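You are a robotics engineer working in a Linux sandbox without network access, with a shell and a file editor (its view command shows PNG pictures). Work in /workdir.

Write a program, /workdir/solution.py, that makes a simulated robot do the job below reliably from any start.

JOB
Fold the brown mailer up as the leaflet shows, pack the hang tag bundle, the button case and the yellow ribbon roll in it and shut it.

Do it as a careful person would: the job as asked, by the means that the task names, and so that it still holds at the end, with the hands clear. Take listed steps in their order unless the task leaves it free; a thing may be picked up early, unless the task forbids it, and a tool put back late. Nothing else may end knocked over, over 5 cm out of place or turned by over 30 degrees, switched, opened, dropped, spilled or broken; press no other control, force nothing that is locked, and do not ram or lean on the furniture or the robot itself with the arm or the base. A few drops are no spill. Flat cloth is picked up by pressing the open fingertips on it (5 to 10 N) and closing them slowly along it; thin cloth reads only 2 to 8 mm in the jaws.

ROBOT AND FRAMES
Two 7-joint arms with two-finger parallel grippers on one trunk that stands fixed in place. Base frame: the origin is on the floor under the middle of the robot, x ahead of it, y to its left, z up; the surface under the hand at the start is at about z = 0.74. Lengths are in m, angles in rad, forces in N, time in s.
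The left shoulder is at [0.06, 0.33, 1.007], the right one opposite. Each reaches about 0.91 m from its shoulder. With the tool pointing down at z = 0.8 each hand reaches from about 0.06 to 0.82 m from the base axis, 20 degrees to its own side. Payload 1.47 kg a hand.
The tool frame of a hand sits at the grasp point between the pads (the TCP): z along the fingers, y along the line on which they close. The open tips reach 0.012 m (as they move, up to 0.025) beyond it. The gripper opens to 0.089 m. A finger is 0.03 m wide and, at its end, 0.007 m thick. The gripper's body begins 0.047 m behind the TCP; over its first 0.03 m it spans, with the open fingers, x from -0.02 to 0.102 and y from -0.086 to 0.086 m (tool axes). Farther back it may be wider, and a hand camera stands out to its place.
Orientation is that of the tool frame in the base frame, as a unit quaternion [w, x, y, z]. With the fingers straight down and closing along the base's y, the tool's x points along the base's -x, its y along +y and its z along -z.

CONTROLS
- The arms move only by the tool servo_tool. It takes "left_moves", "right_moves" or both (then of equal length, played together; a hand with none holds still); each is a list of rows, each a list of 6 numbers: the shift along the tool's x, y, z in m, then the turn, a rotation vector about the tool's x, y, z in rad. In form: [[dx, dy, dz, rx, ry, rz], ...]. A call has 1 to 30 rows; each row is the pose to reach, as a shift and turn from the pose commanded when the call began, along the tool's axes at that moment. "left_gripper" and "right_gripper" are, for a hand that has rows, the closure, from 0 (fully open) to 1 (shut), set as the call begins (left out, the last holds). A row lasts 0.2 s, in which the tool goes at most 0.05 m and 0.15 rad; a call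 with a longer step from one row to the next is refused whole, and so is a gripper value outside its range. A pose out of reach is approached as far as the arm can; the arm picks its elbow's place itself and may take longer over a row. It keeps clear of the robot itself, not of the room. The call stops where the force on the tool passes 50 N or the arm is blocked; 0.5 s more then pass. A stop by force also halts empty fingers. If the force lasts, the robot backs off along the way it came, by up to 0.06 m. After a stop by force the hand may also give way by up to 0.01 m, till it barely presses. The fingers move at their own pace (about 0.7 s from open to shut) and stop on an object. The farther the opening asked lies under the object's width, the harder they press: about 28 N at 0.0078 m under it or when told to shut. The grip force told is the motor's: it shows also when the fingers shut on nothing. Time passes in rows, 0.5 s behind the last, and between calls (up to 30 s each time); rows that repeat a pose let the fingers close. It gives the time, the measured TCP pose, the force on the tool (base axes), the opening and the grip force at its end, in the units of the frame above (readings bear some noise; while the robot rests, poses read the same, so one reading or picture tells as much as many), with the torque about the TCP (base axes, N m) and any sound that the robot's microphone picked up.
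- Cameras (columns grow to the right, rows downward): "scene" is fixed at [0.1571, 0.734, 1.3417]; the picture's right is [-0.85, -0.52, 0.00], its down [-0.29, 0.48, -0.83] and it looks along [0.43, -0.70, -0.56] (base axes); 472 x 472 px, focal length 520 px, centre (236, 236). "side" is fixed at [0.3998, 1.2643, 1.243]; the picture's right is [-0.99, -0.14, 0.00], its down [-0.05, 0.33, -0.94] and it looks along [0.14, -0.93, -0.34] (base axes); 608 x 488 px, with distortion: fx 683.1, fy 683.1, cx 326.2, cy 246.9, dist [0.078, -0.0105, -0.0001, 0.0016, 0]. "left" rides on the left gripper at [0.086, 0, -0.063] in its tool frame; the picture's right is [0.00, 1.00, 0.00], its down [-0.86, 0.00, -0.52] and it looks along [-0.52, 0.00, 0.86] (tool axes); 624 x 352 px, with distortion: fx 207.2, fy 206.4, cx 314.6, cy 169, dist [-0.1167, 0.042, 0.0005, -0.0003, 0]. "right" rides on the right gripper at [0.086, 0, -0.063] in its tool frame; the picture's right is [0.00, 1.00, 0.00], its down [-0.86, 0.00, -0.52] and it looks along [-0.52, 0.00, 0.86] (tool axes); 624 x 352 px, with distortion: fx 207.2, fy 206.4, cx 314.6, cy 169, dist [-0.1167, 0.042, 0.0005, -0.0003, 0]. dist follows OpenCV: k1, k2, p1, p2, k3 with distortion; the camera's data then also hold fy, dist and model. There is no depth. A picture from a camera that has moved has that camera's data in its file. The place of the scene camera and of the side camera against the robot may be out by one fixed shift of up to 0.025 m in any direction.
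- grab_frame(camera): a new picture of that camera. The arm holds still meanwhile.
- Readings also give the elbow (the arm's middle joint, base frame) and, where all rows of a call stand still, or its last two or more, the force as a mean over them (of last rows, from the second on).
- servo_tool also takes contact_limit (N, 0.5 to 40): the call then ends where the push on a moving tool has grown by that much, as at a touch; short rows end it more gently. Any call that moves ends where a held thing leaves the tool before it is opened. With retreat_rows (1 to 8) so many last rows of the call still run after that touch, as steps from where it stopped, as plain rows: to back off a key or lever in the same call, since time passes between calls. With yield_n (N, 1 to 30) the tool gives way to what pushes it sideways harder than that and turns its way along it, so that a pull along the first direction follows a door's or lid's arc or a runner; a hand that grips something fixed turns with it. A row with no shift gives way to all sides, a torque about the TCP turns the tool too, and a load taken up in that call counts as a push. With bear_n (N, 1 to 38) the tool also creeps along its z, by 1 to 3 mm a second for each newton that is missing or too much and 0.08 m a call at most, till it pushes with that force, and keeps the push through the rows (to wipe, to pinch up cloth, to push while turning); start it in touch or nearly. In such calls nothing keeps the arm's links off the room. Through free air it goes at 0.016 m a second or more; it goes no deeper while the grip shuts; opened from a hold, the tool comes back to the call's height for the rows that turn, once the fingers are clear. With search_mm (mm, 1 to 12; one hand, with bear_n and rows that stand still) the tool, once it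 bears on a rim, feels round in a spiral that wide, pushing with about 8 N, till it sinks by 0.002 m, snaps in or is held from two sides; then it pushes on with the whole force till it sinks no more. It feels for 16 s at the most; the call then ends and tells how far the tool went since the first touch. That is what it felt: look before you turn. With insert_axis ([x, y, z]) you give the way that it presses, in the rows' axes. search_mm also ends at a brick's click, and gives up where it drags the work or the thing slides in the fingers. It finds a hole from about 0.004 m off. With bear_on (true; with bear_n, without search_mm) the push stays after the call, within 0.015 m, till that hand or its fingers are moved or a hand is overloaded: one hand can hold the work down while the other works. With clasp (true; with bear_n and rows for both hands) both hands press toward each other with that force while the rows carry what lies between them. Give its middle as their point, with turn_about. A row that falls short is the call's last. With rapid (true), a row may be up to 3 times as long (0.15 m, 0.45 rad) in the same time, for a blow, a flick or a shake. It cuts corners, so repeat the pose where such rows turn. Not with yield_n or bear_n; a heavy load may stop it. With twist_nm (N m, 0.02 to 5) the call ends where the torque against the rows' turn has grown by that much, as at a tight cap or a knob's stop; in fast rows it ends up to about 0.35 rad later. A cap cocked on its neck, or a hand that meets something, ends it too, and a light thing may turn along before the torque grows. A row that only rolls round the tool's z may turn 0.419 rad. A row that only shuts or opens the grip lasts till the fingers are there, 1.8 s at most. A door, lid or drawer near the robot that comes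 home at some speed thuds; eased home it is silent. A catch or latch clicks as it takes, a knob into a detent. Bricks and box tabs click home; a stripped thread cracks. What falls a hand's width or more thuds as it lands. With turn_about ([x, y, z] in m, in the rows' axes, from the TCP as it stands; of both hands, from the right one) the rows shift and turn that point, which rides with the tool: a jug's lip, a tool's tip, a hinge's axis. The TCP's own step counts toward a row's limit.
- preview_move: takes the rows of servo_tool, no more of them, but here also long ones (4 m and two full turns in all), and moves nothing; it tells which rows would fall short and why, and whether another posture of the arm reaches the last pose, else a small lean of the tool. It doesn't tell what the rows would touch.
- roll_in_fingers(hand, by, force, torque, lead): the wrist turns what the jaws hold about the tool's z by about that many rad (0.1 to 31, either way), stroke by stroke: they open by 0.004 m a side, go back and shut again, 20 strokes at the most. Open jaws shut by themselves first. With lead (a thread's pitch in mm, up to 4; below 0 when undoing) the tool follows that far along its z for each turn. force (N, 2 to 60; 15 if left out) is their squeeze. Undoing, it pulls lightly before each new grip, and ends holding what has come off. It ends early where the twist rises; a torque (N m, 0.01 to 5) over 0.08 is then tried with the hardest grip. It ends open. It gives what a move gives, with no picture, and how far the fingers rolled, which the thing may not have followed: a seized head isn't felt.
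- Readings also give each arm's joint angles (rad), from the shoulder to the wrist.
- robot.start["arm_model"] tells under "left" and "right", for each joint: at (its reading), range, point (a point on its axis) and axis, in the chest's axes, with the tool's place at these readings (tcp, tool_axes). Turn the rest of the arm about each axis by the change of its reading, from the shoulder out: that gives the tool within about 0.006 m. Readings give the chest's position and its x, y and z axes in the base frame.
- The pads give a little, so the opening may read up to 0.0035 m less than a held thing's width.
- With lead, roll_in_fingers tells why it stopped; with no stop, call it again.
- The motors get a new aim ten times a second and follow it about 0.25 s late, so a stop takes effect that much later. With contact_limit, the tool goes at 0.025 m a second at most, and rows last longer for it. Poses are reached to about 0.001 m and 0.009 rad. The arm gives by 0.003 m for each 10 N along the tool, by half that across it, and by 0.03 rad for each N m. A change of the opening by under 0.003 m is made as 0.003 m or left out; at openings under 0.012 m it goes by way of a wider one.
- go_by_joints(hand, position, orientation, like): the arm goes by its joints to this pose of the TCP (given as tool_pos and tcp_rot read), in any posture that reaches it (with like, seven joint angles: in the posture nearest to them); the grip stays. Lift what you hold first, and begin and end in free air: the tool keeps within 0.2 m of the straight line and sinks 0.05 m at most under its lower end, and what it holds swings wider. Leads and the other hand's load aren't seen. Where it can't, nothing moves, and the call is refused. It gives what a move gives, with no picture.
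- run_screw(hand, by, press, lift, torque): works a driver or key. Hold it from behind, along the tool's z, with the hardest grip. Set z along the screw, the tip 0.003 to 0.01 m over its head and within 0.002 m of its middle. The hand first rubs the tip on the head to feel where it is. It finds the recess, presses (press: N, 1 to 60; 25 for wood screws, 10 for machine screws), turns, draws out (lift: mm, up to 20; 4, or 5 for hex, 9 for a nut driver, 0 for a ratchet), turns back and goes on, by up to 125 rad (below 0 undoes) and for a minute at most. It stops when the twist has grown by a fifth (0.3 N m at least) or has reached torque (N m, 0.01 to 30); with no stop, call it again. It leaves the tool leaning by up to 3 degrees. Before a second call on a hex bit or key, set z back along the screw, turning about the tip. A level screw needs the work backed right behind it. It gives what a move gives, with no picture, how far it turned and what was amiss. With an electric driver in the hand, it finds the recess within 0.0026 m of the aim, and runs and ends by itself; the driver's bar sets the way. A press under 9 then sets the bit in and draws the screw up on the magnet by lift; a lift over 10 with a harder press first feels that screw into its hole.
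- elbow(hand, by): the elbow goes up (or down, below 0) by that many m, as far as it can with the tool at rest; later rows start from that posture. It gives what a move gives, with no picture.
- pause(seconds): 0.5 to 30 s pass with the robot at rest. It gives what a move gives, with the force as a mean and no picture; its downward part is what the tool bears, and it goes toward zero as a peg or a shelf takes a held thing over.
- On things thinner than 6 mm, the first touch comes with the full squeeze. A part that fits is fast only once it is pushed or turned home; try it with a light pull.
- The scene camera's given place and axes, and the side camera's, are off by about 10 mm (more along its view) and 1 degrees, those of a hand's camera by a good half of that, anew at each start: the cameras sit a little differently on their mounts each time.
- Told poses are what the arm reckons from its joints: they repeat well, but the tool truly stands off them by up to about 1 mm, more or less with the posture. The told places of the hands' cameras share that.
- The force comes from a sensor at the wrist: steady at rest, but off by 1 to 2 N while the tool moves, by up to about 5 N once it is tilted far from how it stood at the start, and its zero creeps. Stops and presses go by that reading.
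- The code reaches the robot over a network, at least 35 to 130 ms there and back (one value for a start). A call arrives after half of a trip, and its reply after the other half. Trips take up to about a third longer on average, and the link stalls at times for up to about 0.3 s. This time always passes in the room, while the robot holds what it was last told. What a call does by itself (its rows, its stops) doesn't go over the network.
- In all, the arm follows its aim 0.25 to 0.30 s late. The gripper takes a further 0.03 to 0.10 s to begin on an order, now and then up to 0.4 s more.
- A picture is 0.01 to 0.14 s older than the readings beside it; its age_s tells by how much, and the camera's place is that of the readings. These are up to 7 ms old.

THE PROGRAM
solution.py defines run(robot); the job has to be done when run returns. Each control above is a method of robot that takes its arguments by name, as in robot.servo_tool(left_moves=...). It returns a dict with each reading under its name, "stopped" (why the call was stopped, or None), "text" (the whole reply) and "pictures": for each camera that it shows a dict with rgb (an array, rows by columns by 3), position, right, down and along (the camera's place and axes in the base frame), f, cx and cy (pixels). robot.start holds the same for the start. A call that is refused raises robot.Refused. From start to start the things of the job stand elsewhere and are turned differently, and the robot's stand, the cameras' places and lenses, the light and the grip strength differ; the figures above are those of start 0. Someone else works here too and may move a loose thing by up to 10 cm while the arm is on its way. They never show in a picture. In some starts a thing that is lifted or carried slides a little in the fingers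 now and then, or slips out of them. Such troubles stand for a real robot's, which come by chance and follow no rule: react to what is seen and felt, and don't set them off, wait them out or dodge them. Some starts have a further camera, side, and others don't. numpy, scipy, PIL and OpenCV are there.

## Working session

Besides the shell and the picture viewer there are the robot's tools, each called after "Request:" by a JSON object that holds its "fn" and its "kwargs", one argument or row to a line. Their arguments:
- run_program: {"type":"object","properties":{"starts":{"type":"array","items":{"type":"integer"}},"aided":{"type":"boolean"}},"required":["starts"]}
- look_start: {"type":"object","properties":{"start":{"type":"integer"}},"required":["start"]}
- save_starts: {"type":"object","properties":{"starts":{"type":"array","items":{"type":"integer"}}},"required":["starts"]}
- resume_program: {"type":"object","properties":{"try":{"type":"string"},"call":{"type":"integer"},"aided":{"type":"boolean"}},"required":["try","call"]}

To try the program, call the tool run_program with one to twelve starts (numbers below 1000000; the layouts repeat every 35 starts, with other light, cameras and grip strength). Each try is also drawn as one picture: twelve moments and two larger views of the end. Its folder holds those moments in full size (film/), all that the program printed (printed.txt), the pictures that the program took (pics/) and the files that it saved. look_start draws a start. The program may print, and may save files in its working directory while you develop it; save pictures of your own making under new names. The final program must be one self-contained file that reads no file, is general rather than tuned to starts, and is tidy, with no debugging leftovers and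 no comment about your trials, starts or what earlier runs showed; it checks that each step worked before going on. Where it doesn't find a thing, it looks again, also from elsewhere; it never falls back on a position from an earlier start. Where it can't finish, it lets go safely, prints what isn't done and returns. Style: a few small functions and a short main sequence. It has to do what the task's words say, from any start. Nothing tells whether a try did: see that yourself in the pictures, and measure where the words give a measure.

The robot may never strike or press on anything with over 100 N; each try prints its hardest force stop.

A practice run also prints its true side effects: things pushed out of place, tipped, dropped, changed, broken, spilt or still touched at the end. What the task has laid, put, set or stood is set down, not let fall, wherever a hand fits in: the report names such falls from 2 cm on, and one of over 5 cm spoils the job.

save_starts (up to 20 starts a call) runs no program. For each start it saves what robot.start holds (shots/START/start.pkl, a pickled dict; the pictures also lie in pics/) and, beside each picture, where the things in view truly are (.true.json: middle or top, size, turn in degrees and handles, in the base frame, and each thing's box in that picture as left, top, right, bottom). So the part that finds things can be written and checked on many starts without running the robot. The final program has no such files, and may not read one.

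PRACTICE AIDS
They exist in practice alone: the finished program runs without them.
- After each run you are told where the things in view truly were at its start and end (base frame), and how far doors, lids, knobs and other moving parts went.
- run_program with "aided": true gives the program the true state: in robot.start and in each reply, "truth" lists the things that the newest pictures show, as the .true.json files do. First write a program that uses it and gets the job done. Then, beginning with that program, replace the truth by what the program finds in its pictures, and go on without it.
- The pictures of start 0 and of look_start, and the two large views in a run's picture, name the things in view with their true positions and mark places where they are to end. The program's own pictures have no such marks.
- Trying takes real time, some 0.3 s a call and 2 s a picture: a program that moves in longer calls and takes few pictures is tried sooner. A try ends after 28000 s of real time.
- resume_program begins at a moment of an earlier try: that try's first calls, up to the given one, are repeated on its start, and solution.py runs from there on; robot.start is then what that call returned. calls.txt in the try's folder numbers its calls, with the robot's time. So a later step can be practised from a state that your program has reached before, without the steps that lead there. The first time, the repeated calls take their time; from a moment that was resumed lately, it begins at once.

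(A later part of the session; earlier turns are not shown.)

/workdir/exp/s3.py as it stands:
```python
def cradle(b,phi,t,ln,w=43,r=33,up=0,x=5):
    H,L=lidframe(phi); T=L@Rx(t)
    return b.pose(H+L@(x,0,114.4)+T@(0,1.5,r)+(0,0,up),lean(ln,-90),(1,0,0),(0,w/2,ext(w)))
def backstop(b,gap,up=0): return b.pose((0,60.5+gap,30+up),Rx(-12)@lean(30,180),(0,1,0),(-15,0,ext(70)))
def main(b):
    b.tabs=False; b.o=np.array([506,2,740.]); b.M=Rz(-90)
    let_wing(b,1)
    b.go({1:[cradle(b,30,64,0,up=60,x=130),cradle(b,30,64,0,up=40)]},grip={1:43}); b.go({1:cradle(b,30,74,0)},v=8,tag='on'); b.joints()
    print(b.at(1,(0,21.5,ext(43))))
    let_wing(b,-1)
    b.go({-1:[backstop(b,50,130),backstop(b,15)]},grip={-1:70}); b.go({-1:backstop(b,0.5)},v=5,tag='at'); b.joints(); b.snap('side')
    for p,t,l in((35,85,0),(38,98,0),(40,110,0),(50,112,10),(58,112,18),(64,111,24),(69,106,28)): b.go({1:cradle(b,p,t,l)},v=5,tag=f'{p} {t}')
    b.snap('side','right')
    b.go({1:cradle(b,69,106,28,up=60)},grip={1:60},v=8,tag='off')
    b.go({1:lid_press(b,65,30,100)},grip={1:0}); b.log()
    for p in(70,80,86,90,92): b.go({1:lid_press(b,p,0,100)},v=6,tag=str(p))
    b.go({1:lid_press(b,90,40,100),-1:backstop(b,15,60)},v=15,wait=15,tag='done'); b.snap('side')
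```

```bash
cd /workdir; sed -n '/== 2/,$p' runs/053_start9/log.txt | cut -c1-220; for s in 33 2 17 24 30; do echo $s;  grep -E "raise_front|== 3" runs/053_start$s/log.txt | cut -c1-200; done
```

```text
== 2 crease the back wall after call 104 clock 217.8 real 379
#105 crease_back:889 l[-190  237   91]F[ 0.3 -1.2 -0.2]w0 r[ 30 -70  90]F[-0.2 -0.5  0.2]w0 m[0 0]y0t0 
#106 crease_back:890 l[-165  242   78]F[-0.3 -0.9 -0.1]w0 r[ 30 -71  31]F[ 0.1 -0.   0.1]w0 m[0 0]y0t0 
#107 crease_back:891 l[-165  242   78]F[-0.4 -0.6 -0.1]w0 r[ 30 -92   3]F[-0.5  1.4  2.4]w0 m[  0 -10]y0t24 F24
#108 crease_back:892 l[-48 252  58]F[-0.7 -0.7 -0.1]w0 r[ 30 -93   3]F[-0.2 -0.1  3.1]w0 m[ 3 -9]y-2t24 F24
#109 crease_back:893 l[-48 252  58]F[-0.1 -0.8  0. ]w0 r[ 30 -70  90]F[-0.3 -0.6 -0.3]w0 m[ 3 -6]y-2t16 F38
#110 crease_back:894 l[-48 252  58]F[ 0.1 -0.8  0. ]w0 r[20 -5 58]F[-0.2 -0.3 -0.2]w0 m[ 3 -6]y-2t16 F38
#111 press_down:829 l[-48 252  58]F[-0.3 -0.7 -0.8]w0 r[20 -4 16]F[ 0.8 -0.   3.7]w0 m[ 4 -4]y-3t9 B7 F38 lid5
#112 press_down:830 l[-48 252  58]F[-0.7 -0.4 -1.5]w0 r[21 -2  6]F[ 2.4 -2.2 13.8]w0 m[ 5 -2]y-3t0 B17 F38 lid11
#114 crease_back:896 l[-48  54 200]F[-0.3  0.1  0.1]w0 r[21 -1  6]F[ 2.6 -0.6 12.5]w0 m[5 0]y-4t0 B91 F38 lid9
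#116 crease_back:897 l[-170  244   72]F[-0.5 -0.9 -0.3]w0 r[21 -1  6]F[ 2.8 -1.  13.2]w0 m[5 0]y-5t0 B43 F38
  look (442,44,-71) o0.98 err[-1.5  0.3]0.0 
== 3 stand the front wall up after call 122 clock 259.9 real 452
#124 raise_front:903 l[-30  18  97]F[-0.7 -0.8 -0.2]w0 r[ -30 -139   41]F[-0.1 -0.1  0.2]w0 m[0 0]y0t0 
#125 press_down:829 l[-30  18  14]F[-0.4 -0.5 -0.1]w0 r[ -31 -139   41]F[-0.2 -0.   0.2]w0 m[0 0]y0t0 
#126 press_down:830 l[-30  18   3]F[-4.4 -3.8 12.8]w0 r[ -31 -139   41]F[-0.  -0.1  0.2]w0 m[0 0]y0t0 
#127 raise_front:905 l[-30  18   3]F[-4.6 -3.9 13.4]w0 r[ -31 -122   12]F[-0.4 -0.1 -0.1]w0 m[0 0]y0t0 
   ! servo_tool stopped in row 8 (left hand): the force on the tool passed its limit at 50 N (the readings are from after the stop); the commanded pose is now the measured one
  #129 TROUBLE a move was cut short: stopped in row 8 (left hand): the force on the tool passed its limit at 50 N (the readings are from after the stop); the commanded pose is now the measured one
#129 raise_front:906 l[-28  20   4]F[-0.2 -0.8  3.3]w0 r[-30 -18  38]F[-1.  -0.9  2.7]w0 m[2 9]y-0t0 F133
#130 let_go:245 l[-28  22   4]F[-0.1  0.8  3.8]w16 r[-30 -19  36]F[ 0.7 -2.   0.6]w16 m[ 2 16]y-0t0 F128
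#131 let_go:248 l[-29  48  67]F[-0.4 -0.4  0.1]w16 r[-30 -69  84]F[-0.3  0.  -0.2]w16 m[ 5 38]y-4t0 F71
   swing right [ 0.4 -0.1  0.2  1.8  0.   1.5  2.1] 292.8
  look (481,52,-75) o0.98 err[-1.1  1.3]-0.4 F70/71
#138 let_go:245 m[0 0]y0t0 
end real 514
33
== 3 stand the front wall up after call 123 clock 251.0 real 409
#125 raise_front:903 l[-30  18  97]F[-0.8 -0.   0.1]w0 r[ -30 -139   41]F[ 1.2 -1.  -0.8]w0 m[0 0]y0t0 
#128 raise_front:905 l[-30  18   3]F[-5.5 -3.7 15.5]w0 r[ -30 -121   12]F[ 1.1 -1.  -0.8]w0 m[0 0]y0t0 
#132 raise_front:906 l[-29  20   3]F[-3.5 -0.9 13.3]w0 r[-31 -18  32]F[ 2.6 -6.9  5.9]w0 m[1 2]y0t0 F144 eLF-20 eRF-20
#133 raise_front:907 l[-29  20   3]F[-3.5 -0.9 13.2]w0 r[ -30 -107   45]F[ 1.1 -0.8 -0.9]w0 m[1 2]y0t0 F85 eLF-8 eRF-8
2
== 3 stand the front wall up after call 94 clock 192.5 real 318
#96 raise_front:903 l[-30  18  98]F[ 0.5  0.2 -0.3]w0 r[ -31 -139   41]F[-0.3 -0.2 -0.2]w0 m[0 0]y-0t0 
#99 raise_front:905 l[-30  19   4]F[-4.4 -2.8 12.9]w0 r[ -30 -121   13]F[-0.3 -0.1 -0.2]w0 m[0 1]y0t0 
#103 raise_front:906 l[-29  21   4]F[-1.1  0.2 10.6]w0 r[-30 -16  33]F[ 0.8 -4.6  6.4]w0 m[2 5]y-0t0 F141 eLF-13 eRF-13
#104 raise_front:907 l[-29  21   4]F[-1.3 -0.3 11. ]w0 r[ -30 -106   45]F[-0.4  0.1 -0.4]w0 m[2 5]y-0t0 F84
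17
== 3 stand the front wall up after call 96 clock 212.1 real 358
#98 raise_front:903 l[-31  19  97]F[ 0.1  0.1 -0.4]w0 r[ -31 -139   41]F[ 0.1 -0.   0.1]w0 m[0 0]y0t0 
#101 raise_front:905 l[-28  25   3]F[-1.4  4.1 10.9]w0 r[ -30 -121   13]F[0.  0.3 0.3]w0 m[ 3 13]y-1t0 
#105 raise_front:906 l[-28  25   3]F[-1.1  3.5 10.6]w0 r[-31 -15  32]F[ 0.6 -2.3  5. ]w0 m[ 3 13]y-1t0 F136 eLF-3 eRF-3
#106 raise_front:907 l[-28  25   3]F[-1.   3.1 10.7]w0 r[ -29 -106   46]F[0.  0.  0.1]w0 m[ 3 13]y-1t0 F80
24
== 3 stand the front wall up after call 109 clock 221.1 real 375
#111 raise_front:903 l[-29  19  99]F[-0.3 -0.1  1.1]w0 r[ -30 -139   40]F[-0.  -0.3  0. ]w0 m[0 0]y0t0 
#114 raise_front:905 l[-28  23   4]F[-1.3  3.5  9.8]w0 r[ -30 -121   13]F[ 0.7 -0.2  0. ]w0 m[ 3 16]y-1t0 
#118 raise_front:906 l[-28  23   4]F[-1.1  3.1 10.1]w0 r[-30 -16  31]F[ 0.8 -2.2  4.9]w0 m[ 3 16]y-1t0 F135
#119 raise_front:907 l[-28  23   4]F[-1.2  2.8 10.4]w0 r[ -30 -106   46]F[ 0.2 -0.3  0.6]w0 m[ 2 15]y-1t0 F80
30
== 3 stand the front wall up after call 226 clock 378.9 real 627
#228 raise_front:903 l[-31  18  98]F[-0.1 -0.6  0.3]w0 r[ -31 -139   41]F[-0.2  0.4 -0.1]w0 m[0 0]y0t0 
#231 raise_front:905 l[-30  18   3]F[-2.8 -2.6 10.1]w0 r[ -30 -121   13]F[ 0.1 -0.1 -0.1]w0 m[0 0]y0t0 
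#235 raise_front:906 l[-29  21   3]F[-0.9  0.9  9.3]w0 r[-30 -16  33]F[ 0.6 -5.   6.8]w0 m[1 5]y-0t0 F141 eLF-14 eRF-14
#236 raise_front:907 l[-29  21   3]F[-1.1  0.7  9.6]w0 r[ -30 -107   46]F[ 0.2  0.6 -0.3]w0 m[1 5]y-0t0 F84
```

```bash
cd /workdir; for s in 33 30 2 17 9; do echo $s; grep -E "spot|TROUBLE" runs/053_start$s/log.txt | cut -c1-110; done
```

```text
33
   spot button moved [6.9 3.6] turn -1 err [ 1.5 -1.5]
   spot button moved [ 0.5 -1. ] turn 0 err [ 2.  -2.6]
   spot hang t moved [-2.9  0.3] turn 0 err [-5.9  2.2]
   spot hang t moved [-0.6  0.8] turn 0 err [-6.5  2.9]
   spot yellow moved [ 1.2 -0.2] turn -56 err [-0.5  0.1]
  #45 TROUBLE the yellow ribbon roll is not where it was
   spot yellow moved [-16.9 -28.8] turn 27 err [-5.4 23.4]
  #52 TROUBLE the yellow ribbon roll is not where it was
   spot yellow moved [ -1.9 -61.9] turn 61 err [0.8 3.5]
   spot yellow moved [-1.2 -4. ] turn 55 err [-0.4 -0.5]
   spot yellow moved [-1.6  1. ] turn 57 err [-2.   0.5]
   spot button moved [-3.4  1.6] turn 0 err [ 1.7 -1.5]
  #304 TROUBLE the button case is not where it was
   spot button moved None turn None
   spot button moved [ 1.3 -3. ] turn 0 err [ 1.9 -1.6]
   spot button moved [ 0.3 -1.1] turn 0 err [ 2.3 -2.7]
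   spot hang t moved [-0.3  0.2] turn 2 err [-6.3  2.9]
   spot hang t moved [-0.  -0.3] turn 0 err [-6.3  2.5]
   spot yellow moved [ 0.2 -0.6] turn 0 err [ 0.1 -0.3]
   spot yellow moved [1.5 1.1] turn -41 err [1.6 0.8]
  #485 TROUBLE not folded far enough: lid, tuck flap
30
   spot hang t moved [ 1.  -2.5] turn 0 err [1.2 4.8]
   spot hang t moved [-0.3 -0.4] turn 0 err [0.9 4.3]
   spot button moved [ 7.9 -1.9] turn -1 err [ 1.2 -1.7]
  #30 TROUBLE the button case is not where it was
   spot button moved None turn None
   spot button moved [ 1.3 -7.9] turn 0 err [ 1.2 -1.3]
  #48 TROUBLE the button case is not where it was
   spot button moved None turn None
   spot button moved [ 0.8 -7.4] turn -1 err [ 1.  -1.4]
  #66 TROUBLE the button case is not where it was
   spot button moved None turn None
   spot button moved [6.  8.9] turn -3 err [ 1.3 -0.8]
  #80 TROUBLE the button case is not where it was
   spot button moved None turn None
   spot button moved [ 1.1 -7.8] turn 0 err [ 0.9 -1.8]
  #98 TROUBLE the button case is not where it was
   spot button moved None turn None
   spot button moved [ 0.5 -7.4] turn -2 err [ 0.3 -1.2]
  #116 TROUBLE the button case is not where it was
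   spot button moved None turn None
   spot button moved [ 1.3 -7.7] turn 1 err [ 0.9 -1.4]
  #134 TROUBLE the button case is not where it was
   spot button moved None turn None
   spot button moved [5.  8.8] turn 2 err [ 1.5 -0.8]
  #149 TROUBLE the button case is not where it was
   spot button moved None turn None
   spot button moved [ 1.5 -7.5] turn 0 err [ 1.2 -1.5]
   spot button moved [ 1.1 -1.1] turn -1 err [ 2.3 -2.6]
   spot button moved [-0.4  0.3] turn 0 err [ 1.1 -1. ]
  #407 TROUBLE the button case is not where it was
   spot button moved None turn None
   spot button moved [ 0.5 -2.7] turn 0 err [ 1.3 -0.7]
  #459 TROUBLE the button case is not where it was
   spot button moved None turn None
  #467 TROUBLE the button case did not get into the mailer
2
   spot hang t moved [-8.2  2.7] turn 0 err [-8.1  3. ]
   spot hang t moved [-1.   0.5] turn 0 err [-9.2  3.5]
   spot yellow moved [-0.1 -4.6] turn -74 err [-0.2 -4.2]
   spot yellow moved [-1.1  0.2] turn -43 err [-1.3 -4.1]
   spot button moved [5.1 1.2] turn 0 err [ 0.4 -4.8]
   spot button moved [-1.4 -2.7] turn 0 err [-1.  -7.5]
   spot hang t moved [-0.1 -0. ] turn 0 err [-7.3  2.3]
   spot hang t moved [-1.8  0.9] turn 0 err [-9.1  3.3]
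   spot yellow moved [-0.  -0.1] turn 0 err [-0.2 -3.6]
   spot yellow moved [-1.5  0.4] turn 36 err [-1.7 -3.2]
  #405 TROUBLE not folded far enough: lid, tuck flap
17
   spot yellow moved [ -0.6 -12.8] turn 56 err [ 0.5 -2.4]
   spot yellow moved [-2.   0.9] turn -44 err [-1.5 -1.4]
   spot hang t moved [ 2.7 -2.3] turn 1 err [-1.5  0.5]
   spot hang t moved [ 2.2 -0.6] turn -1 err [ 0.6 -0.1]
   spot button moved [3.6 2.8] turn 0 err [-0.9 -2.6]
   spot button moved [-0.9 -1. ] turn 0 err [-1.8 -3.6]
   spot hang t moved [ 0.5 -0.6] turn -1 err [-0.9  1.4]
   spot hang t moved [ 1.3 -1.5] turn -1 err [ 0.4 -0.2]
   spot yellow moved [ 0.1 -0.6] turn -1 err [ 0.8 -1.6]
   spot yellow moved [-2.   0.1] turn 37 err [-1.2 -1.5]
  #407 TROUBLE not folded far enough: lid, tuck flap
9
   spot button moved [ 7.2 -0.4] turn -1 err [-0.2 -3.2]
   spot button moved [ 1.8 -3.4] turn 0 err [ 1.6 -6.6]
   spot yellow moved [ 6.4 -0.2] turn -79 err [3.2 0.3]
   spot yellow moved [-1.  -0.4] turn -48 err [ 2.2 -0. ]
   spot hang t moved [ 0.5 -3.9] turn 1 err [-3.6 -5.4]
   spot hang t moved [-0.3 -0.9] turn 1 err [-4.  -6.4]
  #129 TROUBLE a move was cut short: stopped in row 8 (left hand): the force on the tool passed its limit at 5
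```

```bash
cd /workdir; sed -n '/== 10/,$p' runs/053_start24/log.txt | cut -c1-200; grep -n -A32 "def shut\|def tuck_in\|def close" exp/s3.py | head -70
```

```text
== 10 pack the things after call 300 clock 671.2 real 1218
#302 pick_up:611 l[-415    3  113]F[-0.6  0.2  0.4]w89 m[0 0]y0t0  @[501 441   8]y-38t0
   spot button moved [-0.7 -0.2] turn 0 err [-0.3 -1.2]
#304 pick_up:614 l[-415    2   42]F[-0.2 -0.1  0.5]w89 m[0 0]y0t0 eLB90 @[501 441   8]y-38t0
   spot button moved [ 0.2 -0. ] turn 0 err [-0.1 -1.2]
#306 pick_up:617 l[-415    2   15]F[-0.1 -0.2  0.6]w89 m[0 0]y0t0 eLB90 @[501 441   8]y-38t0
#307 pick_up:619 l[-416    1    5]F[-0.2 -0.2  0.4]w52 m[0 0]y0t0 eLB90 @[500 440   8]y-39t0
#308 pick_up:620 l[-416    0   35]F[-0.2 -0.1 -0.2]w52 m[0 0]y0t0 eLB90 @[499 440  37]y-39t0
#310 lay_in:697 l[-230  -48   88]F[-0.1 -0.2 -0.3]w52 m[0 0]y0t0 B89 F90 eLB90 @[453 255  90]y-151t0
#311 lay_in:700 l[ 0  2 20]F[-0.1 -0.4 -0.1]w52 m[0 0]y0t0 B89 F90 eLB90 @[503  24  22]y180t0
   ! servo_tool stopped in row 8 (left hand): the force on the tool changed by as much as was asked; the commanded pose now lies on the row's line, as far along as the tool got
#312 set_down:633 l[1 2 8]F[-0.1 -0.2  0.6]w52 m[0 0]y0t0 B89 F90 @[503  23  11]y180t0
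#313 set_down:635 l[ 0  2 11]F[ 0.1 -0.4  0.2]w66 m[0 0]y0t0 B89 F90 @[503  23  11]y180t0
#314 lay_in:702 l[-220  -58  146]F[-0.1 -0.1  0. ]w66 m[0 0]y0t0 B89 F90 eLB90 @[503  23  11]y180t0
   swing left [-0.1 -0.   0.4  1.7  0.   1.5  1.9] 712.2
   swing left [-0.1 -0.   0.4  1.7  0.   1.5  1.9] 716.4
  look (499,24,-90) o0.91 err[-1.4 -0.1]-0.3 
#324 pick_up:611 r[413   7 113]F[ 0.1 -0.2  1.1]w89 m[0 0]y0t0 eLB90 @[ 508 -384    8]y55t0
   spot hang t moved [-0.8  0.4] turn 1 err [-3.1 -5.7]
#326 pick_up:614 r[412   7  44]F[ 0.6 -0.1  1.1]w88 m[0 0]y0t0  @[ 508 -384    8]y55t0
   spot hang t moved [-0.9 -2.1] turn -1 err [-4.  -7.7]
#328 pick_up:617 r[412   7  16]F[-0.4 -0.2  1.3]w89 m[0 0]y0t0  @[ 508 -384    8]y55t0
#329 pick_up:619 r[414   6   5]F[-0.3 -0.2  1.4]w47 m[0 0]y0t0  @[ 509 -384    8]y56t0
#330 pick_up:620 r[414   5  36]F[-0.1 -0.1  0.6]w47 m[0 0]y0t0  @[ 509 -384   39]y56t0
#331 lay_in:697 r[230 -47  88]F[ 0.4 -0.4  1. ]w47 m[0 0]y0t0 B89 F90 @[ 447 -202   91]y150t0
   ! servo_tool stopped in row 7 (right hand): the held thing left the tool; the commanded pose is now the measured one
#333 lay_in:700 r[ 0  2 35]F[ 0.3 -0.7  0.8]w39 m[0 0]y0t0 B89 F90 @[ 458 -125    8]y164t0
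  #333 TROUBLE the hang tag bundle is not in the fingers
#334 let_go:245 r[ 0  2 37]F[ 0.3 -0.6  0.7]w55 m[0 0]y0t0 B89 F90
#335 let_go:248 r[  0 -10 106]F[-0.1 -0.3  1.3]w55 m[0 0]y0t0 B89 F90
   swing left [-0.1 -0.   0.4  1.7  0.   1.5  1.9] 759.1
   swing left [-0.1 -0.   0.4  1.7  0.   1.5  1.9] 763.5
  look (498,24,-90) o0.92 err[-1.5  0.2]-0.3 
   swing left [-0.1 -0.   0.4  1.7  0.   1.5  1.9] 768.5
#347 search:590 m[0 0]y0t0 F90 eLB90
   swing left [-0.1 -0.   0.4  1.7  0.   1.5  1.9] 772.4
#351 search:590 m[0 0]y0t0 
   swing left [-0.1 -0.   0.4  1.7  0.   1.5  1.9] 776.3
#355 search:590 m[0 0]y0t0 F90 eLB90
   swing left [-0.1 -0.   0.4  1.7  0.   1.5  1.9] 780.0
#359 search:590 m[0 0]y0t0 
#363 pick_up:611 r[149 -40 114]F[-0.4 -0.4  1.3]w89 m[0 0]y0t0 B89 F90 @[ 458 -125    8]y164t0
   spot hang t moved [ 1.5 -0. ] turn 1 err [ 5.5 -0. ]
#365 pick_up:614 r[144 -35  56]F[-0.9 -3.7 19.9]w90 m[-1  1]y0t1 B89 F90 @[ 458 -125    8]y164t0
   spot hang t moved [ 1.9 -0. ] turn 0 err [ 7.4 -0. ]
   ! servo_tool stopped in row 3 (right hand): the force on the tool changed by as much as was asked; the commanded pose now lies on the row's line, as far along as the tool got
#367 pick_up:617 r[141 -34  56]F[ 1.  -1.2  4.4]w90 m[-5  2]y-1t0 B89 F90 @[ 458 -125    8]y164t0
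  #367 TROUBLE something is in the way of the hang tag bundle
#368 let_go:245 r[141 -34  56]F[ 1.1 -1.2  4.2]w90 m[-5  2]y-1t0 B89 F90
#369 let_go:248 r[142 -48 124]F[ 0.3 -0.1  1.1]w89 m[-6  2]y-1t0 B89 F90
   swing left [-0.1 -0.   0.4  1.7  0.   1.5  1.9] 809.3
   swing left [-0.1 -0.   0.4  1.7  0.   1.5  1.9] 811.7
  look (501,29,-91) o0.92 err[-1.  -0.8]-0.2 
  #376 TROUBLE the hang tag bundle did not get into the mailer
#377 let_go:245 m[0 0]y0t0 
   swing left [-0.1 -0.   0.4  1.7  0.   1.5  1.9] 818.8
   swing left [-0.1 -0.   0.4  1.7  0.   1.5  1.9] 821.1
  look (501,29,-91) o0.90 err[-1.  -0.7]-0.2 
#384 let_go:245 m[0 0]y0t0 
   swing left [-0.1 -0.   0.4  1.7  0.   1.5  1.9] 828.3
end real 1391
```

```bash
cd /workdir; ls runs/053_start30/pics | head -40 | tr '\n' ' '; cat tools/montage.py; sed -n '/== 0/,/#50/p' runs/053_start30/log.txt | cut -c1-160 | head -50
```

```text
000_left.json 000_left.png 000_right.json 000_right.png 000_scene.json 000_scene.png 000_side.json 000_side.png 004_left.json 004_left.png 005_right.json 005_right.png 011_left.json 011_left.png 012_right.json 012_right.png 016_right.json 016_right.png 018_right.json 018_right.png 028_right.json 028_right.png 036_left.json 036_left.png 038_left.json 038_left.png 047_left.json 047_left.png 051_right.json 051_right.png 054_left.json 054_left.png 058_left.json 058_left.png 060_left.json 060_left.png 069_left.json 069_left.png 072_right.json 072_right.png import sys, cv2, numpy as np
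def montage(files, cols, out, scale=1.0, labels=None):
    ims=[cv2.imread(f) if isinstance(f,str) else f for f in files]
    ims=[cv2.resize(i,None,fx=scale,fy=scale,interpolation=cv2.INTER_AREA if scale<1 else cv2.INTER_CUBIC) for i in ims]
    h=max(i.shape[0] for i in ims); w=max(i.shape[1] for i in ims)
    rows=(len(ims)+cols-1)//cols
    M=np.zeros((rows*h,cols*w,3),np.uint8)
    for k,i in enumerate(ims):
        r,c=divmod(k,cols); M[r*h:r*h+i.shape[0],c*w:c*w+i.shape[1]]=i
        l=labels[k] if labels else (files[k][-28:] if isinstance(files[k],str) else str(k))
        cv2.putText(M,l,(c*w+3,r*h+14),0,0.45,(0,255,255),1)
    cv2.imwrite(out,M)
if __name__=='__main__':
    montage(sys.argv[4:],int(sys.argv[2]),sys.argv[1],float(sys.argv[3]))
== 0 make room after call 0 clock 0.0 real 0
   swing left [ 0.5 -0.4 -0.   2.1 -0.   1.4 -2.7] 1.9
   swing right [ 0.5 -0.4  0.   2.1  0.   1.4 -2.7] 8.7
   swing right [0.2 0.1 0.  1.5 0.  1.5 1.8] 21.1
  survey (563,-111,291) err[0.  2.4]0.1 
  edge 364.1868991742646 [-1.6  6.9 -9.  -0.2  0.   0. ] [ 0.2 -4.9  4.   0.   0.6 -0.1] but[561.3 331.2]167 han[ 450.3 -351.8]65 yel[ 588.2 -441.2]157
#11 pick_up:611 r[ 184 -189  114]F[ 0.2  0.5 -0.5]w89 m[ 2 -1]y0t0  @[ 450 -359    8]y-114t0
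   spot hang t moved [ 1.  -2.5] turn 0 err [1.2 4.8]
#13 pick_up:614 r[ 187 -189   44]F[-0.3  0.6 -0.7]w89 m[ 2 -1]y-0t0  @[ 450 -359    8]y-114t0
   spot hang t moved [-0.3 -0.4] turn 0 err [0.9 4.3]
#15 pick_up:617 r[ 187 -190   15]F[-0.3  0.2 -0.3]w89 m[ 2 -1]y-0t0  @[ 450 -359    8]y-114t0
#16 pick_up:619 r[ 188 -191    5]F[-0.2  0.3 -0.3]w47 m[ 2 -1]y-0t0  @[ 449 -359    8]y-114t0
#17 pick_up:620 r[ 188 -191   35]F[ 0.1  0.5 -1.1]w47 m[ 2 -1]y-0t0  @[ 449 -359   38]y-114t0
#18 park:664 r[ 226 -192   14]F[-0.3  0.1 -1.1]w47 m[ 2 -1]y0t0  @[ 462 -395   18]y-114t0
   ! servo_tool stopped in row 7 (right hand): the force on the tool changed by as much as was asked; the commanded pose now lies on the row's line, as far alon
#19 set_down:633 r[ 226 -191    4]F[-0.2 -0.  -0.3]w47 m[ 2 -1]y0t0  @[ 462 -395    8]y-115t0
#20 set_down:635 r[ 226 -191    7]F[-0.  -0.3 -0.4]w61 m[ 2 -1]y0t0  @[ 462 -395    8]y-115t0
#21 park:666 r[ 226 -191  107]F[ 0.4 -0.4 -0.7]w61 m[ 2 -1]y-0t0  @[ 462 -395    8]y-115t0
#27 pick_up:611 l[-413  157  114]F[ 0.3 -0.1  0.8]w89 m[ 2 -1]y-0t0  @[568 331   8]y-13t0
   spot button moved [ 7.9 -1.9] turn -1 err [ 1.2 -1.7]
#29 pick_up:614 l[-408  163   44]F[-0.5 -0.1  0.6]w89 m[ 2 -1]y-0t0  @[568 331   8]y-13t0
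  #30 TROUBLE the button case is not where it was
   spot button moved None turn None
#31 let_go:245 l[-409  163   43]F[-0.4 -0.   0.2]w89 m[ 2 -1]y-0t0 
#32 let_go:248 l[-401  174  113]F[-0.3 -0.2  0.4]w89 m[ 2 -1]y-0t0 
#36 search:590 m[ 2 -1]y-0t0 
#39 search:590 m[ 2 -1]y-0t0 
#42 search:590 m[ 2 -1]y-0t0 
#45 pick_up:611 l[-417  165  113]F[-0.2 -0.2  0.2]w89 m[ 2 -1]y-0t0  @[568 331   8]y-13t0
   spot button moved [ 1.3 -7.9] turn 0 err [ 1.2 -1.3]
#47 pick_up:614 l[-409  163   44]F[-0.1 -0.5  0.7]w89 m[ 2 -1]y-0t0  @[568 331   8]y-13t0
  #48 TROUBLE the button case is not where it was
   spot button moved None turn None
#49 let_go:245 l[-409  163   43]F[-0.3 -0.4  0.6]w89 m[ 2 -1]y-0t0 
#50 let_go:248 l[-402  174  112]F[0.1 0.1 0.6]w89 m[ 2 -1]y-0t0 
```

```bash
cd /workdir; p=runs/053_start30/pics; python3 tools/montage.py view/a.png 2 0.9 $p/036_left.png $p/038_left.png $p/016_right.png $p/018_right.png
```

```text
(no output)
```

View /workdir/view/a.png

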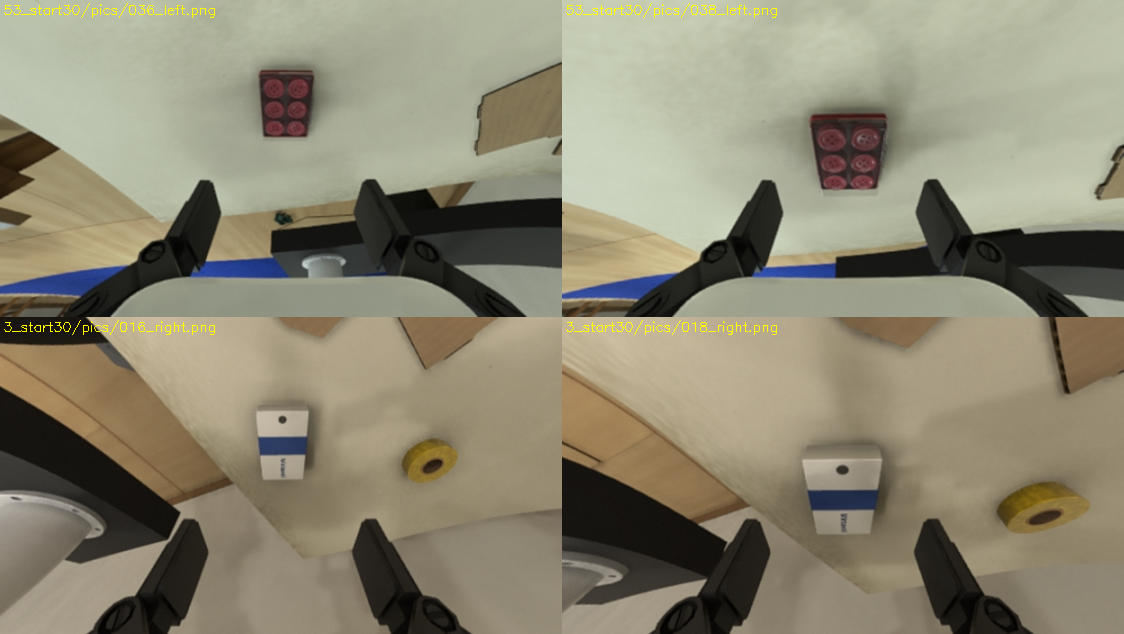

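```bash
cd /workdir; for s in 33 17; do sed -n '/== 11/,/== 12/p' runs/053_start$s/log.txt | grep -E "fold_tuck|pinch" | head -4 | cut -c1-200; done; sed -n '/== 8/,/== 10/p' runs/053_start30/log.txt | cut -c1-200; cat runs/053_start30/pics/038_left.json; grep -n "astride\|def " exp/s3.py | tail -30
```

```text
#425 fold_tuck:1088 l[-85 -59 106]F[-0.7  0.4 -1.4]w26 r[137  93 239]F[-1.4  2.6  1.3]w50 m[0 0]y-0t0 B89 F90 eLF90
#426 fold_tuck:1089 l[-51 -59  34]F[-0.7  0.2 -1.6]w26 r[ 53  88 208]F[-1.2  2.4  1.3]w50 m[-4  2]y2t0 B89 F90 eLF90
#427 pinch_card:811 l[-52 -59  34]F[-0.7  0.7 -1.4]w3 r[ 50  87 208]F[-2.2  1.8  1.3]w3 m[-3  0]y-0t1 B89 F89 eLF90 lid-8
#430 fold_tuck:1091 l[-52 -59  34]F[ 0.2  0.8 -1.7]w3 r[ 50  30 165]F[-2.   1.4  1.6]w3 m[-3  0]y-0t1 F90 eLF90 lid2 tuck114
#347 fold_tuck:1088 l[-85 -59 105]F[ 0.1  0.5 -0.2]w26 r[138  92 239]F[0.1 0.6 0.8]w50 m[0 0]y0t0 B89 F90 eLF90
#348 fold_tuck:1089 l[-52 -59  33]F[0.4 0.1 0. ]w26 r[ 54  86 208]F[0.6 0.2 0.6]w50 m[-12   2]y3t0 B89 F90 eLF90
#349 pinch_card:811 l[-52 -59  33]F[0.6 1.  0. ]w3 r[ 52  86 208]F[ 0.1 -0.4  0.7]w3 m[-9  0]y0t1 B89 F89 eLF90 lid-8
#352 fold_tuck:1091 l[-52 -59  33]F[ 0.9  1.3 -0.3]w3 r[ 52  30 166]F[-0.8 -0.4  2.9]w3 m[-9  0]y0t1 F89 eLF90 lid3 tuck114
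== 8 bend the lid back after call 357 clock 695.4 real 1212
#359 bend_lid_back:1074 l[-34 -14 126]F[0.  0.5 0.2]w0 r[ 80 -59  98]F[-0.2  0.2 -0.6]w39 m[0 0]y0t0 F88
#360 bend_lid_back:1075 l[-35 -13 126]F[-0.1  0.3 -0.1]w0 r[ 51 -59  34]F[-0.5 -0.2 -0.6]w39 m[0 0]y0t0 F88
#361 pinch_card:811 l[-35 -13 126]F[-0.1  0.1 -0.2]w0 r[ 51 -59  34]F[-1.   0.2 -0.3]w3 m[0 0]y0t0 F90
#363 bend_lid_back:1077 l[-35  85 141]F[ 0.3 -1.3  0.2]w0 r[ 51 -59  34]F[-0.9  1.3  0.9]w3 m[0 1]y0t0 B84 F90 lid-13
#364 bend_lid_back:1078 l[-34 -14 126]F[-0.5  0.5 -0.1]w0 r[ 51 -59  34]F[-0.1 -0.3 -0.6]w3 m[0 0]y0t0 B88 F90 lid-2
#365 bend_lid_back:1079 l[-34 -14 126]F[-0.5  0.5  0. ]w0 r[ 51 -59  34]F[-0.1  0.3 -0.7]w30 m[0 0]y0t0 B88 F90 lid-2
#366 bend_lid_back:1080 l[-34 -14 126]F[-0.7  0.3 -0.4]w0 r[ 81 -60  97]F[ 0.2  0.4 -0.7]w30 m[0 0]y0t0 F90 lid-2
  look (500,27,-89) o0.96 err[-0.3  1.3]-0.1 lid1/-2
== 9 roll the left wall in after call 372 clock 731.3 real 1272
   swing left [-2.3  1.2  2.1  2.7 -0.2  0.5  0.3] 737.2
#374 raise_side:971 l[-267  -15   74]F[1.3 1.5 1.4]w0 r[ 81 -59  98]F[-0.2  0.3 -0.2]w40 m[20  0]y-6t0 B88 F90
#375 raise_side:973 l[-257  -16   26]F[1.  1.6 1.6]w0 r[ 51 -58  34]F[-0.3  0.1 -0.7]w40 m[20  0]y-6t0 B88 F90
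#376 pinch_card:811 l[-257  -16   27]F[1.1 1.6 1.7]w0 r[ 51 -58  33]F[-0.1 -0.2 -0.3]w3 m[15  1]y0t0 B89 F90
#377 raise_side:975 l[-257  -16   27]F[1.  1.7 1.5]w0 r[ 55 -60  61]F[-0.3  0.4 -1.7]w3 m[16  0]y0t8 B89 F90
#378 raise_side:977 l[-209  -16   27]F[1.3 0.9 1.3]w0 r[ 56 -60  61]F[-0.2  0.3 -1.6]w3 m[16  0]y-0t8 B89 F90
#379 raise_side:978 l[-207  -15   44]F[1.3 1.5 0.2]w0 r[ 52 -59  34]F[0.1 0.5 0. ]w3 m[16  0]y-0t1 B89 F90 Li6 Lo14 Lt7
#380 raise_side:979 l[-107  -15  101]F[0.4 1.2 2. ]w0 r[ 52 -59  33]F[ 0.5 -0.  -1.2]w3 m[16  0]y-0t0 F90 eLF89 Li5 Lo75 Lt6
#381 raise_side:981 l[-124  -16   78]F[0.1 0.8 1.4]w47 r[ 52 -59  34]F[ 0.6  0.8 -0.9]w3 m[16  0]y-0t0 F90 eLF88 Li4 Lo74 Lt4
#382 raise_side:982 l[-80 -15  69]F[-1.   1.   3.8]w47 r[ 52 -59  33]F[ 2.5 -0.4 -1.9]w3 m[16  0]y0t0 F90 eLB90 eLF90 Li11 Lo90 Lt63
#383 tuck_in_side:989 l[-71  -9  33]F[1.  0.3 1.6]w48 r[ 51 -59  33]F[-1.2  0.1 -1.9]w3 m[15  0]y0t0 F90 eLB90 eLF90 Li50 Lo90 Lt99
#384 tuck_in_side:992 l[-74  -9  27]F[ 3.4 -0.2  2.8]w38 r[ 51 -59  34]F[-2.4  0.4 -1.5]w3 m[15  0]y0t0 F90 eLB90 eLF90 Li60 Lo90 Lt99
#385 tuck_in_side:992 l[-73  -9  26]F[ 8.2 -0.4  8.6]w31 r[ 49 -59  34]F[-6.5  1.7 -2.2]w3 m[12  0]y1t0 F90 eLB90 eLF90 Li61 Lo90 Lt99
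#386 tuck_in_side:992 l[-73  -9  26]F[11.6 -1.1 10.7]w27 r[ 48 -59  34]F[-8.5  1.5 -3.8]w3 m[11  0]y1t0 F90 eLB90 eLF90 Li63 Lo89 Lt98
#387 tuck_in_side:992 l[-76 -10  26]F[12.5 -1.1  9. ]w22 r[ 45 -60  33]F[-12.5   1.6  -4.6]w3 m[ 8 -1]y1t0 F90 eLB90 eLF90 Li77 Lo89 Lt88
#388 tuck_in_side:992 l[-80 -10  28]F[12.2 -2.1  4.4]w15 r[ 45 -60  34]F[-12.8   2.4  -4.8]w3 m[ 8 -1]y1t0 F90 eLB90 eLF90 Li100 Lo89 Lt73
#389 tuck_in_side:993 l[-81 -10  28]F[10.8 -0.2  4.7]w10 r[ 45 -60  35]F[-11.2   1.5  -2.3]w3 m[ 9 -1]y1t0 F90 eLB90 eLF90 Li109 Lo90 Lt71
   heard click, click
#390 tuck_in_side:994 l[-81  -9  23]F[ 8.7 -3.2 17.2]w10 r[ 46 -60  35]F[-11.4   1.9  -3.3]w3 m[ 9 -1]y1t0 F90 eLB90 eLF90 Li100 Lo90 Lt80
#391 tuck_in_side:995 l[-77  -9  23]F[-0.5  0.3  0. ]w24 r[ 52 -59  35]F[0.1 0.1 0.8]w3 m[16  1]y-0t0 F90 eLB90 eLF90 Li99 Lo90 Lt80
#392 press_side_home:1002 l[-86 -39  92]F[ 6.1  2.1 -4.1]w25 r[ 45 -60  39]F[-7.8 -1.9  6.2]w3 m[ 1 -2]y1t8 F90 eLB90 eLF90 Li99 Lo90 Lt81
#393 press_side_home:1003 l[-88  10  77]F[-0.6  1.1  1.2]w0 r[ 51 -58  36]F[-2.4  0.3  4.8]w3 m[9 1]y1t5 F90 eLB90 eLF90 Li99 Lo90 Lt81
#394 press_side_home:1005 l[-88   9  62]F[-0.8  0.5  2.6]w0 r[ 53 -59  32]F[ 1.1  0.3 -2.8]w3 m[14  0]y0t1 F90 eLB90 eLF90 Li99 Lo90 Lt81
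#395 press_side_home:1006 l[-100  -50  105]F[-0.2  0.6 -0.3]w0 r[ 52 -59  34]F[-0.2 -0.2 -1.6]w3 m[13  0]y0t1 F90 eLF90 Li99 Lo90 Lt81
#396 roll_side:1032 l[-100  -50  105]F[-0.2  0.6 -0.4]w0 r[ 52 -59  33]F[-0.1 -0.2 -0.7]w30 m[13  0]y0t0 F90 eLF90 Li99 Lo90 Lt81
#397 roll_side:1033 l[-100  -50  105]F[-0.2  0.2 -0.2]w0 r[ 81 -59  97]F[-0.6 -1.  -1.1]w30 m[13  0]y0t0 F90 eLF90 Li99 Lo90 Lt81
   swing left [ 0.2 -0.   0.1  1.7  0.   1.5  1.9] 793.7
  look (500,14,-89) o0.95 err[0.  0.9]0.2 Lt89/81 Li90/99
== 10 pack the things after call 403 clock 796.9 real 1391
{"position": [0.6653, 0.3064, 0.8429], "right": [-0.2449, -0.9696, -0.0], "down": [-0.7298, 0.1843, 0.6584], "along": [-0.6383, 0.1612, -0.7527], "f": 207.2, "cx": 314.6, "cy": 169.0, "fy": 206.4, "dist": [-0.1167, 0.042, 0.0005, -0.0003, 0], "model": "radial", "age_s": 0.039}1:def cradle(b,phi,t,ln,w=43,r=33,up=0,x=5):
4:def backstop(b,gap,up=0): return b.pose((0,60.5+gap,30+up),Rx(-12)@lean(30,180),(0,1,0),(-15,0,ext(70)))
5:def main(b):
```

```bash
cd /workdir; cat exp/s3.py; for s in 33 2 17 24 30; do grep -A3 -E "== (7|9)" runs/053_start$s/log.txt | grep -E "swing|:971" | cut -c1-150; grep -B3 -E "== 9" runs/053_start$s/log.txt | grep swing; done; cd tools; python3 mock.py 9 365 | tail -4; grep -n "^37[0-5]\|^38[0-9]" ../runs/053_start30/calls.txt | cut -c1-200 | head; head -3 ../runs/053_start30/calls.txt | cut -c1-200
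```

```text
def cradle(b,phi,t,ln,w=43,r=33,up=0,x=5):
    H,L=lidframe(phi); T=L@Rx(t)
    return b.pose(H+L@(x,0,114.4)+T@(0,1.5,r)+(0,0,up),lean(ln,-90),(1,0,0),(0,w/2,ext(w)))
def backstop(b,gap,up=0): return b.pose((0,60.5+gap,30+up),Rx(-12)@lean(30,180),(0,1,0),(-15,0,ext(70)))
def main(b):
    b.tabs=False; b.o=np.array([506,2,740.]); b.M=Rz(-90)
    let_wing(b,1)
    b.go({1:[cradle(b,30,64,0,up=60,x=130),cradle(b,30,64,0,up=40)]},grip={1:43}); b.go({1:cradle(b,30,74,0)},v=8,tag='on'); b.joints()
    print(b.at(1,(0,21.5,ext(43))))
    let_wing(b,-1)
    b.go({-1:[backstop(b,50,130),backstop(b,15)]},grip={-1:70}); b.go({-1:backstop(b,0.5)},v=5,tag='at'); b.joints(); b.snap('side')
    for p,t,l in((35,85,0),(38,98,0),(40,110,0),(50,112,10),(58,112,18),(64,111,24),(69,106,28)): b.go({1:cradle(b,p,t,l)},v=5,tag=f'{p} {t}')
    b.snap('side','right')
    b.go({1:cradle(b,69,106,28,up=60)},grip={1:60},v=8,tag='off')
    b.go({1:lid_press(b,65,30,100)},grip={1:0}); b.log()
    for p in(70,80,86,90,92): b.go({1:lid_press(b,p,0,100)},v=6,tag=str(p))
    b.go({1:lid_press(b,90,40,100),-1:backstop(b,15,60)},v=15,wait=15,tag='done'); b.snap('side')
   swing right [-2.2  1.1  2.1  2.8 -0.2  0.3  0.4] 501.9
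#219 raise_side:971 l[-81 -59  97]F[-0.6  0.7  0.2]w39 r[267 -15  74]F[0.6 0.7 0. ]w0 m[0 0]y-0t0 B75 F82
   swing left [-2.3  1.2  2.1  2.7 -0.2  0.5  0.3] 621.9
#270 raise_side:971 l[-268  -15   76]F[-0.4  0.1 -0.5]w0 r[ 82 -60  98]F[-0.4  1.   0.2]w40 m[0 0]y0t0 B88 F90
   swing right [-2.1  1.1  2.1  2.7 -0.2  0.3  0.4] 436.6
#189 raise_side:971 l[-82 -59  98]F[0.6 0.3 0.2]w39 r[267 -15  75]F[-0.6  0.1 -0.4]w0 m[0 0]y-0t0 B73 F80
   swing left [-2.2  1.2  2.   2.7 -0.2  0.5  0.3] 563.5
#242 raise_side:971 l[-267  -16   74]F[0.9 0.5 0.2]w0 r[ 81 -59  98]F[-0.4 -0.1 -0.2]w40 m[0 0]y0t0 B88 F90
   swing left [ 0.3  0.   0.1  1.6 -0.   1.5  1.9] 553.8
   swing right [-2.2  1.1  2.1  2.8 -0.2  0.3  0.4] 455.6
#193 raise_side:971 l[-82 -59  97]F[ 0.1  0.1 -0.1]w40 r[268 -15  75]F[0.5 0.5 0.1]w0 m[0 0]y0t0 B75 F77
   swing left [-2.3  1.2  2.1  2.7 -0.3  0.5  0.4] 573.5
#244 raise_side:971 l[-267  -16   75]F[-0.5  0.4  0. ]w0 r[ 81 -59  98]F[0.1 0.2 0.6]w39 m[0 0]y0t0 B88 F90
   swing right [-2.2  1.1  2.1  2.8 -0.2  0.3  0.4] 466.9
#206 raise_side:971 l[-82 -59  98]F[ 0.5 -0.6  1.5]w39 r[267 -15  75]F[ 0.4 -0.4  0.1]w0 m[0 0]y0t0 B72 F77
   swing left [-2.2  1.2  2.1  2.7 -0.2  0.5  0.3] 611.5
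#271 raise_side:971 l[-267  -16   75]F[ 2.7 -0.7  0.7]w0 r[ 82 -59  98]F[ 0.4 -0.6  1. ]w40 m[0 0]y0t0 B88 F90
   swing right [-2.2  1.1  2.1  2.7 -0.2  0.3  0.4] 619.6
#323 raise_side:971 l[-82 -59  98]F[ 1.4 -0.   0.9]w39 r[267 -16  75]F[ 0.3  0.2 -0.7]w0 m[0 0]y-0t0 B74 F81
   swing left [-2.3  1.2  2.1  2.7 -0.2  0.5  0.3] 737.2
#374 raise_side:971 l[-267  -15   74]F[1.3 1.5 1.4]w0 r[ 81 -59  98]F[-0.2  0.3 -0.2]w40 m[20  0]y-6t0 B88 F90
52.719999999999985
s
left raise_side:971 [490. 165. 360.]->[440. 236.  52.]->[460. 308. 320.] low24 dq2.7
left withdraw:239 [430. 125. 350.]->[636.  14. 569.]->[490. 165. 360.] low327 dq4.2
370:370 731.3 s servo_tool
371:371 731.3 s grab_frame
372:372 731.4 s grab_frame
373:373 737.2 s go_by_joints
374:374 739.9 s servo_tool
375:375 741.6 s servo_tool
380:380 752.7 s servo_tool
381:381 754.1 s servo_tool
382:382 757.7 s servo_tool
383:383 761.1 s servo_tool
1 1.9 s go_by_joints
2 8.7 s go_by_joints
3 8.8 s grab_frame
```

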